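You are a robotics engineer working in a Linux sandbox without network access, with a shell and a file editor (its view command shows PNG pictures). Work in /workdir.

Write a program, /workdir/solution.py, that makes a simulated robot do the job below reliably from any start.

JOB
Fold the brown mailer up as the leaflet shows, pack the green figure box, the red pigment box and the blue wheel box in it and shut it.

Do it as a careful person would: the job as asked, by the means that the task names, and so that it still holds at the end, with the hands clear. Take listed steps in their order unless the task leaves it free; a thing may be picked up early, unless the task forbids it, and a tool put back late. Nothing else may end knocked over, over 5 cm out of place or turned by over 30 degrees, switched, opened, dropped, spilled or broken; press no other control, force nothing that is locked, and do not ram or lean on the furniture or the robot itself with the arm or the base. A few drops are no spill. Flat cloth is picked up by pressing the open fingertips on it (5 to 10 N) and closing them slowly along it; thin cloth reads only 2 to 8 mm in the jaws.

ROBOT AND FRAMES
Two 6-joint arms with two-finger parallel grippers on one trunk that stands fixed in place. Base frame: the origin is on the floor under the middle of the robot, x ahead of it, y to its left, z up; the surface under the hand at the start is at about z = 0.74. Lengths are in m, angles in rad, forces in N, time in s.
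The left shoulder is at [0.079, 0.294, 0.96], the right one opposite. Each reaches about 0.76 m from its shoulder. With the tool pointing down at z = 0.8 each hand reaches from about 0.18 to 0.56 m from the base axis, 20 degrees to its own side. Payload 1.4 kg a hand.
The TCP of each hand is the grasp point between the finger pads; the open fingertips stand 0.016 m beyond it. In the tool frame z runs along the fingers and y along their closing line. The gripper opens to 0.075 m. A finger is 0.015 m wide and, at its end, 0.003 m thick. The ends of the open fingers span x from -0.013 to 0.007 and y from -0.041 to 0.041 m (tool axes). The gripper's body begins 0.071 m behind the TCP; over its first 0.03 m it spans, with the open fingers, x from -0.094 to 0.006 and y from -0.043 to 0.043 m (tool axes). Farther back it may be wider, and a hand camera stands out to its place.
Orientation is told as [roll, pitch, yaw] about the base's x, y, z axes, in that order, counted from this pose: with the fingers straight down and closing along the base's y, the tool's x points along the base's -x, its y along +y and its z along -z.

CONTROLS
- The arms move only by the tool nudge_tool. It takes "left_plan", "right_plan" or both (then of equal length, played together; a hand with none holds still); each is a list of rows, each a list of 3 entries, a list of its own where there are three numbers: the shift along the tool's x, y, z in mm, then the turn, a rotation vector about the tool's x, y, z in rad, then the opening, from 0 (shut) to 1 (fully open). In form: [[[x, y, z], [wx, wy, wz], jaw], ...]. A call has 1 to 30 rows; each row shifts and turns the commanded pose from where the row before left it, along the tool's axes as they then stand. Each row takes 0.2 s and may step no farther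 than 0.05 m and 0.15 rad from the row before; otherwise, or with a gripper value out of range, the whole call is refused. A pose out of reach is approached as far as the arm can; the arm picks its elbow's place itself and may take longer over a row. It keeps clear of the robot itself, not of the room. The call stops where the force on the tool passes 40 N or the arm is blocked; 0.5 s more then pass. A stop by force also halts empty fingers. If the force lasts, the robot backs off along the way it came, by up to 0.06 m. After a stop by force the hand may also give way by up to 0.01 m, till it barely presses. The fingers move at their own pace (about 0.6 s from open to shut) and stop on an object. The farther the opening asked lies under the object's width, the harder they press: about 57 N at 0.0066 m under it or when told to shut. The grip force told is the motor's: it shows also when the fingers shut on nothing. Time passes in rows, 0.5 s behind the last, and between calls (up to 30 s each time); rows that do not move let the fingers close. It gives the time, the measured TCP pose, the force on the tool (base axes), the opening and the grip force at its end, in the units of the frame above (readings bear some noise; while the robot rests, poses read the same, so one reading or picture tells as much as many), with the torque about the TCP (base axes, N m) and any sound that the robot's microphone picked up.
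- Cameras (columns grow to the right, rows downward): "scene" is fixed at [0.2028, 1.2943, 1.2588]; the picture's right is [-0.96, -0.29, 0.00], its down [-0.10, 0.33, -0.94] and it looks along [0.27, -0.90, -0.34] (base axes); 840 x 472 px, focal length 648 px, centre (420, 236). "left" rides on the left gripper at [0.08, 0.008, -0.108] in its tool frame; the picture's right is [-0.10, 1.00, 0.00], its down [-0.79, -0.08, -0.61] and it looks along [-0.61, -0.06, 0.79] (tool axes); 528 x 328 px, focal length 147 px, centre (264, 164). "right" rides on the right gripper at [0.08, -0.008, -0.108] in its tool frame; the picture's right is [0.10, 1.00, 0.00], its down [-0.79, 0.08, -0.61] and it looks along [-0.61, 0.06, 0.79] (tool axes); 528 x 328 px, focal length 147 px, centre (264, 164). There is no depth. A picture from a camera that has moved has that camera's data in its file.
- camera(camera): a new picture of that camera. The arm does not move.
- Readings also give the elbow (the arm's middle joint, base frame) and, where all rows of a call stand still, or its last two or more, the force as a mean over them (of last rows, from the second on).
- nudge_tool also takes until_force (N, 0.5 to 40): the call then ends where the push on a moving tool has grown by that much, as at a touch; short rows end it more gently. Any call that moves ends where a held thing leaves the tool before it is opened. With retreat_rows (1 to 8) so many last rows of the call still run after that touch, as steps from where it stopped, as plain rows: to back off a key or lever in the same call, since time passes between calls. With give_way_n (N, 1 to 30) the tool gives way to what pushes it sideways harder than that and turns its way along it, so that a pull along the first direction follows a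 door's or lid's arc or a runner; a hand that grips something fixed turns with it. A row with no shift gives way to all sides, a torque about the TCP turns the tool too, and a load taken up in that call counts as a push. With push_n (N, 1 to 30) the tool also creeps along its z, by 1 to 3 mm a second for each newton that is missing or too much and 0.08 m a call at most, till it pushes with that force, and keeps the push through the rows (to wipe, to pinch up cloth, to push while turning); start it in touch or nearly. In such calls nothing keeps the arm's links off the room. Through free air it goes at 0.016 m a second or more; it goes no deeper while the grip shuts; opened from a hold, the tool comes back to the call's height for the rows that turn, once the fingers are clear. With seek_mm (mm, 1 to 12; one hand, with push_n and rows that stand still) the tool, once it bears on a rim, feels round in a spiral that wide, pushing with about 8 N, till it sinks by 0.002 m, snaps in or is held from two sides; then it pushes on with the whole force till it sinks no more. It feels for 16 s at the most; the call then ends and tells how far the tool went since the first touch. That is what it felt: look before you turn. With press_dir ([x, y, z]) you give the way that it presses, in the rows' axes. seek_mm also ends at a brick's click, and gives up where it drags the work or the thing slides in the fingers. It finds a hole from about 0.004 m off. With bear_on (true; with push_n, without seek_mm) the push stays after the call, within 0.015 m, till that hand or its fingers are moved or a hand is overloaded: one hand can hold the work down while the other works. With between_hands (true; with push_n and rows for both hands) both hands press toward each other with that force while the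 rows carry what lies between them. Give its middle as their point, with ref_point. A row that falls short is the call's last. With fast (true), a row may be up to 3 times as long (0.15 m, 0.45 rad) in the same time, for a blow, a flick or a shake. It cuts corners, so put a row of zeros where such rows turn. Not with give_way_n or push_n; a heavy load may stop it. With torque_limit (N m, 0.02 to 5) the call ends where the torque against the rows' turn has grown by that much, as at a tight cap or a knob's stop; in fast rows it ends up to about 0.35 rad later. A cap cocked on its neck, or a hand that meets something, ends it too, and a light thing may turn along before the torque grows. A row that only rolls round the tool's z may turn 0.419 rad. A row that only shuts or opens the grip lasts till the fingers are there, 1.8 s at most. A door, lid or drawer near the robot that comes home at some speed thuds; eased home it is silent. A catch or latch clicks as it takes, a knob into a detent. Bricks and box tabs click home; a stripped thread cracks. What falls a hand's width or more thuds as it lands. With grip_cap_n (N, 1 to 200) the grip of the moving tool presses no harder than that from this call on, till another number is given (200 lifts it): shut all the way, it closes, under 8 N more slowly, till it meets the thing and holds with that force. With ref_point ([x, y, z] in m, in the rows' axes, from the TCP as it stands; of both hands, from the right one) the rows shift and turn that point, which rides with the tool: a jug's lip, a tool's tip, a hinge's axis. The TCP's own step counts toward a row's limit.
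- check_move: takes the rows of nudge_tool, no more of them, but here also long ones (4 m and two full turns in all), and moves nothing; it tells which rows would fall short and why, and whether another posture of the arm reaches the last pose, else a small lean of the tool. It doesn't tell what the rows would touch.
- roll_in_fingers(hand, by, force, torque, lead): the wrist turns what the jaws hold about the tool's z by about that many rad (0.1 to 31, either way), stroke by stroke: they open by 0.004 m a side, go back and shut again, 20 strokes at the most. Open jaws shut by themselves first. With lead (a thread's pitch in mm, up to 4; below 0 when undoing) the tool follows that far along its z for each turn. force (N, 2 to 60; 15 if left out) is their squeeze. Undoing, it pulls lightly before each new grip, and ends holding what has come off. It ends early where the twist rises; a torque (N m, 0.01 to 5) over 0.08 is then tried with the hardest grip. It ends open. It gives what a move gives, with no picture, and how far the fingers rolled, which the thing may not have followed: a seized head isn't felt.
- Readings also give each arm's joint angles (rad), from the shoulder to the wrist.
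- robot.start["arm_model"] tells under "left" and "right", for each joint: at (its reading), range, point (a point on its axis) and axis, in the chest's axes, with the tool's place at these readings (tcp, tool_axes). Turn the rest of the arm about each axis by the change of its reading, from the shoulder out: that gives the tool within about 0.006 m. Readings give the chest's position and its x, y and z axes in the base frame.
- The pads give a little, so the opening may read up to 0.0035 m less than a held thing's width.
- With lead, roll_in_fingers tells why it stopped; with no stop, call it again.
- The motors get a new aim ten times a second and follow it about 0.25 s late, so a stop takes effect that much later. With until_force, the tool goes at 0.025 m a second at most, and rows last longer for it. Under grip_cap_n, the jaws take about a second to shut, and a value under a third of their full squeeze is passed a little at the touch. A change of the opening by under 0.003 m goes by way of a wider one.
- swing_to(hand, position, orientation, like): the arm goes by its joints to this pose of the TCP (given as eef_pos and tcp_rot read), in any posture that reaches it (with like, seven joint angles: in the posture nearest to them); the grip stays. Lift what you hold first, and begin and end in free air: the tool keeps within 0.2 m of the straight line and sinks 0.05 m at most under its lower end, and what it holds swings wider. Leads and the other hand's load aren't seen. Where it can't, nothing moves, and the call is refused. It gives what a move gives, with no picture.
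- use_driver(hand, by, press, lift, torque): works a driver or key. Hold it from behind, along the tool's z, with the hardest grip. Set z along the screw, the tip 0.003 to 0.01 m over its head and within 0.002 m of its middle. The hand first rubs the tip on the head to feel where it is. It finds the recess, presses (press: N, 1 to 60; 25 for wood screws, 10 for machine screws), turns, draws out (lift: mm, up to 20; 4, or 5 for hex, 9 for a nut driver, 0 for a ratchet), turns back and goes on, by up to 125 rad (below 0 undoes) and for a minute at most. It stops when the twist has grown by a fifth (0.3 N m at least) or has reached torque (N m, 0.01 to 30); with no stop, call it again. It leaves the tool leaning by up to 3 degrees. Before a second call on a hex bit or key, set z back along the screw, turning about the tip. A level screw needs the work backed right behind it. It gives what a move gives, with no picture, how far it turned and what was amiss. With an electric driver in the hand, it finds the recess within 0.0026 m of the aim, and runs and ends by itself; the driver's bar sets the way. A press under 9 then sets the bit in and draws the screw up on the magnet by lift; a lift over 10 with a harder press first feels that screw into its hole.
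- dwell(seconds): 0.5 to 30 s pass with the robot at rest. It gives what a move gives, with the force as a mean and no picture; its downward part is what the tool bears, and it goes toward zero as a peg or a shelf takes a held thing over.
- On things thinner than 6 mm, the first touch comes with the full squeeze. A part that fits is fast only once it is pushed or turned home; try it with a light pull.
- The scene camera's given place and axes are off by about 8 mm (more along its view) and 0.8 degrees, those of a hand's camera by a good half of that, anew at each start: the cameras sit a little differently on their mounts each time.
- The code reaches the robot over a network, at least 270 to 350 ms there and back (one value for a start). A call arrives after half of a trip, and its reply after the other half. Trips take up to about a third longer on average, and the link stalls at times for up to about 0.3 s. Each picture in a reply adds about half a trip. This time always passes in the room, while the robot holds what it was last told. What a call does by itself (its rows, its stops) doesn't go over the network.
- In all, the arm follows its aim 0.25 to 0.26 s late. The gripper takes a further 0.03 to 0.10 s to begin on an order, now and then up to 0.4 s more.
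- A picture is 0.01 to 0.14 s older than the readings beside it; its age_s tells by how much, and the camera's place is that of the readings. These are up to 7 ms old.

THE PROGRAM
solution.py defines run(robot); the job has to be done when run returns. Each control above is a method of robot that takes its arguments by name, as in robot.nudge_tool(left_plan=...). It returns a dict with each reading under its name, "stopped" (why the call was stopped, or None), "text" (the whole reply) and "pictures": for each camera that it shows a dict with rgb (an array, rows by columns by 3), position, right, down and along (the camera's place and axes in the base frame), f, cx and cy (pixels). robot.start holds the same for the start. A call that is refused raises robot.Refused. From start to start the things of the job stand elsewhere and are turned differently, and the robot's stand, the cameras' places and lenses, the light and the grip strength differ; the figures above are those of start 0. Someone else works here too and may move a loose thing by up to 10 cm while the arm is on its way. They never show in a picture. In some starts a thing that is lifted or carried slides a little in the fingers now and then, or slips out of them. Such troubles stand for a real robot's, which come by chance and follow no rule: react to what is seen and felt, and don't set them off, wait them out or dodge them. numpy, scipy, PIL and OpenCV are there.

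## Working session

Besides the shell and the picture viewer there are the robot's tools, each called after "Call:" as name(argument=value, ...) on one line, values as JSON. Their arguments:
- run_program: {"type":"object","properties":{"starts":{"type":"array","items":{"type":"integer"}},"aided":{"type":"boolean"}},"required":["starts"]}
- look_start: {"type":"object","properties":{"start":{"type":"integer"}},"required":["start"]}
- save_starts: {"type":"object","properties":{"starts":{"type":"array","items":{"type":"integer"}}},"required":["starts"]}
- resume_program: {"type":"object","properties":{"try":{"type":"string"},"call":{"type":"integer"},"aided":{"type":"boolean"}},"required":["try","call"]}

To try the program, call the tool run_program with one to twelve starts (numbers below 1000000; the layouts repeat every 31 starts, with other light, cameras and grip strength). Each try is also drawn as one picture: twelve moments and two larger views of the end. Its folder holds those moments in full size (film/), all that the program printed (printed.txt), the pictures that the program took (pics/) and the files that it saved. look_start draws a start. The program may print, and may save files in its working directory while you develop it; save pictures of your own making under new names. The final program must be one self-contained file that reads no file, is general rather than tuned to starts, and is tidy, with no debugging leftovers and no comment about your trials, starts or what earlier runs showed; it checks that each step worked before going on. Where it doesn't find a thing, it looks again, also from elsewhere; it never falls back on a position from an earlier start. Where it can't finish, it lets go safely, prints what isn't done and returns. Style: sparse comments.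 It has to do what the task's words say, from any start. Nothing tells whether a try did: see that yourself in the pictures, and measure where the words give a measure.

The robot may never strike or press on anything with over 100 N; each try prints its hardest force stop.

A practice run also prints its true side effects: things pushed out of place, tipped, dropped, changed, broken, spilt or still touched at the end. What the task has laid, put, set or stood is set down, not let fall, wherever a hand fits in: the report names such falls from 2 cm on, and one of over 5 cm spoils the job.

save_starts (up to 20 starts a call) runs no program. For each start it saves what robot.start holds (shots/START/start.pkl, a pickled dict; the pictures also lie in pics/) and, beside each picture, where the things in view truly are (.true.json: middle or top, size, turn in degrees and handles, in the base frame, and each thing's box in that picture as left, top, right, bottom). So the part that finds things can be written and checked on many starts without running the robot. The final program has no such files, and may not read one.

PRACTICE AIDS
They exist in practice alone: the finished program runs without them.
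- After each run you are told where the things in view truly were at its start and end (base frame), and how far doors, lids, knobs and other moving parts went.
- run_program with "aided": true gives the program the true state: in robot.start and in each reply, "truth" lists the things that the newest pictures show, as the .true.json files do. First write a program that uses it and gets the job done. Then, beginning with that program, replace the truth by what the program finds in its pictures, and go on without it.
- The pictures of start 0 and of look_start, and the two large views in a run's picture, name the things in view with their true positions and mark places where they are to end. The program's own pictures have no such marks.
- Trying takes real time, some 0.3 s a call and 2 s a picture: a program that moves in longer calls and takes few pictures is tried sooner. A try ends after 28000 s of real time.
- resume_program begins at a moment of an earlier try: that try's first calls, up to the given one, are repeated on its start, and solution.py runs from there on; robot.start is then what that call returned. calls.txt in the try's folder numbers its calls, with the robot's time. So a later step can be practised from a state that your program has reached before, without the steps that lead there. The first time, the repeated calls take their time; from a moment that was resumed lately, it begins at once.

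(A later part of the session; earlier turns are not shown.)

Call:
resume_program(try="127_start139", call=271, aided=true)

```text
start 139: the program ran to its end; ended at 632 s after 9 calls; force stops 0; side effects: none; picture: runs/132_start139/film.png
truly, at the start (base frame, m): brown mailer middle [0.331, 0.085, 0.741], turned -91.0 degrees; green figure box middle [0.295, -0.243, 0.748], turned 88.0 degrees; brown mailer inside top [0.335, 0.085, 0.743], turned -91.0 degrees; red pigment box middle [0.463, -0.302, 0.748], turned 167.0 degrees; blue wheel box middle [0.529, -0.156, 0.748], turned 33.0 degrees; brown mailer front wall middle [0.233, 0.088, 0.741], turned to 0.0 degrees (shut 90.0, open 0.0); brown mailer right front ear middle [0.231, -0.04, 0.741], turned to -0.0 degrees (shut 90.0, open 0.0); brown mailer right outer wall middle [0.328, -0.055, 0.741], turned to 0.0 degrees (shut 90.0, open 0.0); brown mailer right inner wall middle [0.326, -0.134, 0.741], turned to 0.0 degrees (shut 90.0, open 0.0); brown mailer right wall top middle [0.327, -0.094, 0.741], turned to 0.0 degrees (shut 90.0, open 0.0); brown mailer back wall middle [0.429, 0.083, 0.741], turned to -0.0 degrees (shut 90.0, open 0.0); brown mailer left front ear middle [0.237, 0.215, 0.741], turned to -0.0 degrees (shut 90.0, open 0.0); brown mailer right back ear middle [0.425, -0.045, 0.741], turned to 0.0 degrees (shut 90.0, open 0.0); brown mailer left outer wall middle [0.334, 0.225, 0.741], turned to 0.0 degrees (shut 90.0, open 0.0); brown mailer left wall top middle [0.335, 0.265, 0.741], turned to 0.0 degrees (shut 90.0, open 0.0); brown mailer left back ear middle [0.431, 0.211, 0.741], turned to 0.0 degrees (shut 90.0, open 0.0)
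truly, at the end (base frame, m): brown mailer middle [0.457, 0.061, 0.741], turned -86.0 degrees; green figure box middle [0.314, -0.332, 0.748], turned -2.0 degrees; brown mailer inside top [0.461, 0.062, 0.743], turned -86.0 degrees; red pigment box middle [0.463, -0.302, 0.748], turned 167.0 degrees; blue wheel box middle [0.564, -0.332, 0.748], turned -3.0 degrees; brown mailer right wall top middle [0.464, -0.039, 0.815], turned to 89.3 degrees (shut 90.0, open 0.0); brown mailer right front ear middle [0.427, -0.041, 0.779], turned to 89.5 degrees (shut 90.0, open 0.0); brown mailer right inner wall middle [0.464, -0.035, 0.779], turned to 90.1 degrees (shut 90.0, open 0.0); brown mailer right outer wall middle [0.464, -0.042, 0.778], turned to 89.6 degrees (shut 90.0, open 0.0); brown mailer right back ear middle [0.501, -0.036, 0.779], turned to 89.5 degrees (shut 90.0, open 0.0); brown mailer front wall middle [0.392, 0.057, 0.778], turned to 84.3 degrees (shut 90.0, open 0.0); brown mailer right lid wing middle [0.567, -0.051, 0.865], turned to 5.2 degrees (shut 90.0, open 0.0); brown mailer back wall middle [0.522, 0.066, 0.778], turned to 84.3 degrees (shut 90.0, open 0.0); brown mailer lid middle [0.56, 0.068, 0.863], turned to -29.7 degrees (shut 90.0, open 0.0); brown mailer left back ear middle [0.488, 0.172, 0.779], turned to 72.5 degrees (shut 90.0, open 0.0); brown mailer left front ear middle [0.384, 0.184, 0.777], turned to 0.9 degrees (shut 90.0, open 0.0)
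truly, parts that move: brown mailer front wall turns from 90 (shut) to 0 (open) degrees: 0 at the start, 0 to 91.1 on the way, 84.3 at the end; brown mailer right front ear turns from 90 (shut) to 0 (open) degrees: -0 at the start, -0 to 90.5 on the way, 89.5 at the end; brown mailer right outer wall turns from 90 (shut) to 0 (open) degrees: 0 at the start, 0 to 90.2 on the way, 89.6 at the end; brown mailer right inner wall turns from 90 (shut) to 0 (open) degrees: 0 at the start, 0 to 90.2 on the way, 90.1 at the end; brown mailer right wall top turns from 90 (shut) to 0 (open) degrees: 0 at the start, 0 to 89.7 on the way, 89.3 at the end; brown mailer back wall turns from 90 (shut) to 0 (open) degrees: -0 at the start, -0 to 91.1 on the way, 84.3 at the end; brown mailer left front ear turns from 90 (shut) to 0 (open) degrees: -0 at the start, -0 to 0.9 on the way, 0.9 at the end; brown mailer right back ear turns from 90 (shut) to 0 (open) degrees: 0 at the start, 0 to 89.5 on the way, 89.5 at the end
```

```bash
cd /workdir && ./lg 20 132 | cut -c1-200
```

```text
# runs/132_start139
start fw:90 rfe:90 row:90 riw:90 rwt:90 bw:91 rbe:89 lbe:121 l:-30 rlw:5 M:458,61,-87,0 GRE:314,-332,748,-2,0 RED:463,-302,748,167,0 BLU:564,-332,748,-3,0
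 TXT left hand out of reach, approached as far as the arm can: row 2 (row 2: the arm would meet the other arm; short by 0.005 m and 0.017 rad)
 TXT left hand out of reach, approached as far as the arm can: row 1 (row 1: the arm would meet the other arm; short by 0.007 m and 0.052 rad)
 TXT left hand out of reach, approached as far as the arm can: row 1 (row 1: the arm would meet the other arm; short by 0.006 m and 0.07 rad)
 TXT left hand out of reach, approached as far as the arm can: row 1 (row 1: the arm would meet the other arm; short by 0.004 m and 0.052 rad)
carry_to L-90,48,23 e-4,0,-1 F-2,-3,9 g2 
carry_to L-90,48,23 e-4,0,-1 F-2,-3,9 g2 
carry_to L-90,48,23 e-4,0,-1 F-2,-3,9 g2 
carry_to L-90,48,23 e-4,0,-1 F-2,-3,9 g2 
carry_to L-101,47,30 e-4,3,4 F-1,2,-1 g2 fw:84 bw:84 lbe:88 M:458,62,-87,2
release L-102,-22,75 e-9,-7,-4 F1,1,-1 g34 lbe:72 M:458,62,-87,0
release R95,-26,84 e-5,6,7 F-1,1,-1 g33 
== end 280 t631.4
```

```bash
cd /workdir && ./final && cp -r src bak/src_132 && wc solution.py && python -m pyflakes solution.py 2>&1 | head; awk 'length>140' solution.py | wc -l; cat src/prep.py
```

```text
 1729 10587 85483 solution.py
python3.13: No module named pyflakes
0


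WORK_PLACE = vec(0.378, 0.068, -127)
WORK_EDGE, PARKING_LINE = -0.262, -0.325
DRAG_STAGES = 7
BOX_GRIP, FULL_GRIP = 16, 200


def within_reach(hand, pose, least=0):
    """The pose, leaning away from the shoulder as far as the reach demands."""
    axis = unit(np.cross(pose.tip - vec(0.06, 0.3 * SIDE[hand], 0), (0, 0, 1)))
    for lean in range(least, 57, 2):
        leant = pose.but(R=turn(axis * np.radians(lean)) @ pose.R)
        if leant.margin(hand) > 0.12:
            break
    return leant


def leaning(hand, point, heading=0.0, least=0):
    return within_reach(hand, Pose(point, rot("z", heading) @ DOWN), least)


def rest(cell, hands=HANDS):
    for hand in hands:
        cell.travel(hand, REST[hand], cell.mailer)


def locate_blank(cell):
    for shift in (None, (0.1, -0.04, 0), (0.04, 0.1, 0.02)):
        for hand in HANDS if shift else ():
            cell.travel(hand, leaning(hand, REST[hand].tip + shift), cell.mailer)
        views = [cell.picture(name) for name in ("scene", *HANDS)]
        cell.expect(find_blank(views), 20, 5)
        if cell.fit(views, (30, 20, 12, 8, 5, 3, 3), learn=True) > 0.6:
            return
    raise Trouble("the flat mailer was not found")


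def calibrate(cell, count, seed):
    """Learns the arms' errors by looking at the flat blank from many postures."""
    random = np.random.default_rng(seed)
    for hand in HANDS:
        side, other, seen = SIDE[hand], arm_points(OTHER[hand], REST[OTHER[hand]]), 0
        for _ in range(500):
            x, y, z, lean, tilt, heading = random.uniform((0.3, 0.0, 0.8, -35, -10, -75), (0.55, 0.18, 0.92, 55, 45, 50))
            pose = Pose(vec(x, 0.6 * cell.mailer.origin[1] + side * y, z),
                        rot("x", -side * lean) @ rot("y", -tilt) @ rot("z", side * heading) @ DOWN, 0.5)
            if pose.margin(hand) > 0.2 and min(clearances(hand, pose, cell.mailer, other).values()) > 45:
                cell.travel(hand, pose, cell.mailer)
                if cell.fit([cell.picture(hand)], (20, 12, 8, 5, 3, 3), learn=True) < 0.6:
                    locate_blank(cell)
                seen += 1
            if seen == count:
                break
        rest(cell, [hand])


def survey(cell):
    for hand in HANDS:
        cell.anchor(hand)
    cell.move(REST)
    locate_blank(cell)
    calibrate(cell, 6, 1)


def locate_boxes(cell, names):
    places = {}
    for x, y in ((0.5, -0.16), (0.34, -0.16), (0.6, -0.05), (0.6, -0.28), (0.45, 0.05), (0.3, -0.3)):
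        cell.travel("right", leaning("right", vec(x, y, 0.93), least=24).but(jaw=1.0), cell.mailer)
        for camera in ("right", "scene"):
            view = cell.picture(camera)
            found = {name: find_box(view, name) for name in names if name not in places}
            places.update({name: place for name, place in found.items() if place is not None})
            if len(places) == len(names):
                return places
    raise Trouble("not found: " + ", ".join(name for name in names if name not in places))


def box_grip(place, tilt, jaw=1.0):
    return Pose(vec(*place[:2], TABLE + 0.005), rot("z", place[2]) @ rot("y", -tilt) @ DOWN, jaw)


def choose_grip(cell, place, tilts):
    """The heading and tilt at which the right hand can take a box across its width, or None."""
    options = []
    for heading in (place[2], place[2] + 180):
        for tilt in tilts:
            pose = box_grip(vec(*place[:2], heading), tilt)
            margin = min(pose.raised(mm).margin("right") for mm in (0, 70))
            room = clearances("right", pose, cell.mailer)
            if margin > 0.07 and room["trunk"] > 20:
                squeeze = max(0, *(-gap if name == "room" else 4 * (8 - gap) for name, gap in room.items() if name != "table"))
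                options.append((abs(tilt) + 2 * squeeze - 40 * min(margin, 0.3), heading, tilt))
    return min(options)[1:] if options else None


def pull_box(cell, place):
    """Draws a box to where it can be gripped, with a fingertip pressed on it."""
    def ease(pose):
        room = clearances("right", pose, cell.mailer)
        return min(300 * pose.margin("right"), room["trunk"], room["room"] + 25, 30) - 10 * pose.R[2, 2]

    top, up = vec(*place[:2], TABLE + 0.019), vec(0, 0, 0.04)
    way = vec(0.4, -0.22, top[2]) - top
    way *= min(1, 0.14 / np.linalg.norm(way))
    points = [top + up, *np.linspace(top, top + way, 4), top + way + up]
    paths = [[leaning("right", point, heading) for point in points] for heading in range(-90, 91, 30)]
    above, *slide, clear = max(paths, key=lambda path: min(map(ease, path)))
    pulling = [pose.but(force=3 * unit(way) - (0, 0, 5)) for pose in slide[1:]]
    cell.travel("right", above, cell.mailer)
    cell.move({"right": [slide[0], slide[0].pressing(5), *pulling, slide[-1], clear]}, step=10)


def pick_box(cell, name, place, tilts):
    """Lifts a box with one of these tilts of the hand, and returns the tilt."""
    width = BOXES[name][1]
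    for _ in range(8):
        grip = choose_grip(cell, place, tilts)
        if grip is None:
            pull_box(cell, place)
            place = locate_boxes(cell, [name])[name]
            continue
        heading, tilt = grip
        cell.travel("right", box_grip(vec(*place[:2], heading), tilt).raised(65), cell.mailer)
        near = find_box(cell.picture("right"), name)
        if near is None:
            near = locate_boxes(cell, [name])[name]
            cell.travel("right", box_grip(vec(*place[:2], heading), tilt).raised(65), cell.mailer)
        near[2] = heading + (near[2] - heading + 90) % 180 - 90
        pose = box_grip(near, tilt)
        if np.linalg.norm((near - place)[:2]) > 0.02 or abs(near[2] - heading) > 15 or pose.margin("right") < 0.04:
            place = near
            continue
        shut = pose.but(jaw=(width - 9) / 75)
        cell.move({"right": [pose.raised(25), pose, pose] + [shut] * 6 + [shut.raised(50)]}, step=12, grip_cap_n=BOX_GRIP)
        if holds_box(cell, name):
            cell.picked_at = shut
            return tilt
        cell.move({"right": [shut, pose, pose, pose.raised(60)]}, step=12)
        place = locate_boxes(cell, [name])[name]
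    raise Trouble(f"the {name} could not be picked up")


def holds_box(cell, name):
    return -6.5 < cell.arms["right"].gap * 1000 - BOXES[name][1] < 4


def parking_place(name, places, nearest):
    """A free place for a box beside the work area."""
    def gap(place):
        own = np.float32(footprint(place, vec(*BOXES[name]) + (0, 30)) * 1000)
        rims = [np.linspace(a, b, 8) for other in places if other != name
                for corners in [footprint(places[other], vec(*BOXES[other]) + (0, 30)) * 1000] for a in corners for b in corners]
        return min(-cv2.pointPolygonTest(own, tuple(point), True) for point in np.vstack(rims))

    options = [vec(x, PARKING_LINE, 0) for x in np.arange(nearest + BOXES[name][0] / 2000, 0.67, 0.01)]
    return max(options, key=lambda place: min(gap(place), 10) - 10 * place[0])


def clear_boxes(cell):
    """Moves the boxes out of the area that the folding needs."""
    for _ in range(7):
        places = locate_boxes(cell, BOXES)
        outlines = {name: footprint(places[name], BOXES[name]) for name in BOXES}
        waiting = [name for name in BOXES if outlines[name][:, 1].max() > WORK_EDGE]
        if not waiting:
            return
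        name = min(waiting, key=lambda name: np.linalg.norm(places[name][:2] - (0.35, -0.35)))
        nearest = np.clip(min(outline[:, 0].min() for outline in outlines.values()), 0.26, 0.31)
        goal = parking_place(name, places, nearest)
        tilts = [tilt for tilt in range(-20, 41, 10) if min(box_grip(goal, tilt).raised(mm).margin("right") for mm in (0, 60)) > 0.07]
        tilt = pick_box(cell, name, places[name], tilts)
        down, free = box_grip(goal, tilt, cell.arms["right"].aim.jaw), box_grip(goal, tilt)
        cell.travel("right", down.raised(50), cell.mailer)
        cell.move({"right": [down, down, free, free, free.raised(60)] if holds_box(cell, name) else free.raised(60)}, step=12)


def drag_paths(cell, goal):
    """For two fingertips pressed on the blank: their poses while it slides to the goal, or None."""
    stages = [Mailer.at(*place) for place in np.linspace(cell.mailer.place, goal, DRAG_STAGES)]
    swing = np.linspace(-0.5, 0.5, DRAG_STAGES) * (goal[2] - cell.mailer.place[2])
    spots = [(u, v) for u in (-70, 0, 70) for v in range(-100, 281, 48)] + [(u, v) for u in (-220, -140, 140, 220) for v in (-30, 30)]
    options = {hand: [] for hand in HANDS}
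    for hand in HANDS:
        for spot in spots:
            points = np.array([stage.point(*spot, 4) for stage in stages])
            if points[:, 0].min() > 0.335 and np.linalg.norm(points[:, :2] - (0.06, 0.3 * SIDE[hand]), axis=1).max() < 0.585:
                options[hand].append(points)
    middle = np.array([stage.point(0, 60, 4) for stage in stages])
    pairs = [(np.linalg.norm((a + b) / 2 - middle, axis=1).max() - 2 * min((a - b)[:, 1].min(), 0.22), i, j)
             for i, a in enumerate(options["left"]) for j, b in enumerate(options["right"]) if (a - b)[:, 1].min() > 0.13]
    for _, *chosen in sorted(pairs)[:5]:
        paths = {hand: [leaning(hand, point, heading, 15) for point, heading in zip(options[hand][i], swing)]
                 for hand, i in zip(HANDS, chosen)}
        if all(clearances("left", a, cell.mailer, arm_points("right", b))["other arm"] > 15 for a, b in zip(*paths.values())):
            return paths
    return None


def strained(cell):
    return any(np.linalg.norm(arm.felt) > 22 for arm in cell.arms.values())


def drag(cell, paths, push=7):
    """Slides the blank along under two fingertips, and stops early if one of them digs in."""
    press = vec(0, 0, -push)
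    for hand in HANDS:
        cell.travel(hand, paths[hand][0].raised(30), cell.mailer)
    cell.move({hand: [path[0], path[0].but(force=press)] for hand, path in paths.items()}, step=10)
    for i in range(1, DRAG_STAGES):
        cell.move({hand: path[i].but(force=press + 0.6 * push * unit(path[i].tip - path[i - 1].tip + 1e-9))
                   for hand, path in paths.items()}, step=10)
        if strained(cell):
            break
    for _ in range(3):
        lags = {hand: np.clip(paths[hand][i].tip - arm.pose.tip, -0.012, 0.012) * (1, 1, 0) for hand, arm in cell.arms.items()}
        if max(map(np.linalg.norm, lags.values())) > 0.004 and not strained(cell):
            cell.move({hand: arm.aim.but(tip=arm.aim.tip + lags[hand]) for hand, arm in cell.arms.items()}, step=5)
    cell.move({hand: [cell.arms[hand].pose.but(force=press, jaw=0.0), path[i].raised(10), path[i].raised(70)]
               for hand, path in paths.items()}, step=15)


def place_blank(cell):
    """Slides and turns the flat blank to the work place; wide turns are made further left, away from the boxes."""
    for _ in range(20):
        rest(cell)
        locate_blank(cell)
        place = cell.mailer.place
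        way = WORK_PLACE - place
        way[2] = (way[2] + 200) % 360 - 200
        if np.linalg.norm(way[:2]) < 0.012 and abs(way[2]) < 3.5:
            return calibrate(cell, 9, 2)
        if abs(way[2]) > 50:
            way[2] = np.sign(way[2]) * 45
            way[:2] = vec(0.44, 0.09) - Mailer.at(*place[:2], place[2] + way[2]).point(0, 70, 0)[:2]
        paths = next(filter(None, (drag_paths(cell, place + way * share) for share in (1, 0.7, 0.45, 0.25))), None)
        if paths is None:
            raise Trouble("the mailer is out of reach")
        drag(cell, paths)
    raise Trouble("the mailer would not slide into place")
```

```bash
cd /workdir; tail -5 solution.py
```

```text
    for number, (task, step) in enumerate(STEPS):
        if not attempt(cell, task, step):
            print("Not done: " + "; ".join(task for task, _ in STEPS[number:]))
            return
    print("The mailer is folded, packed and shut.")
```

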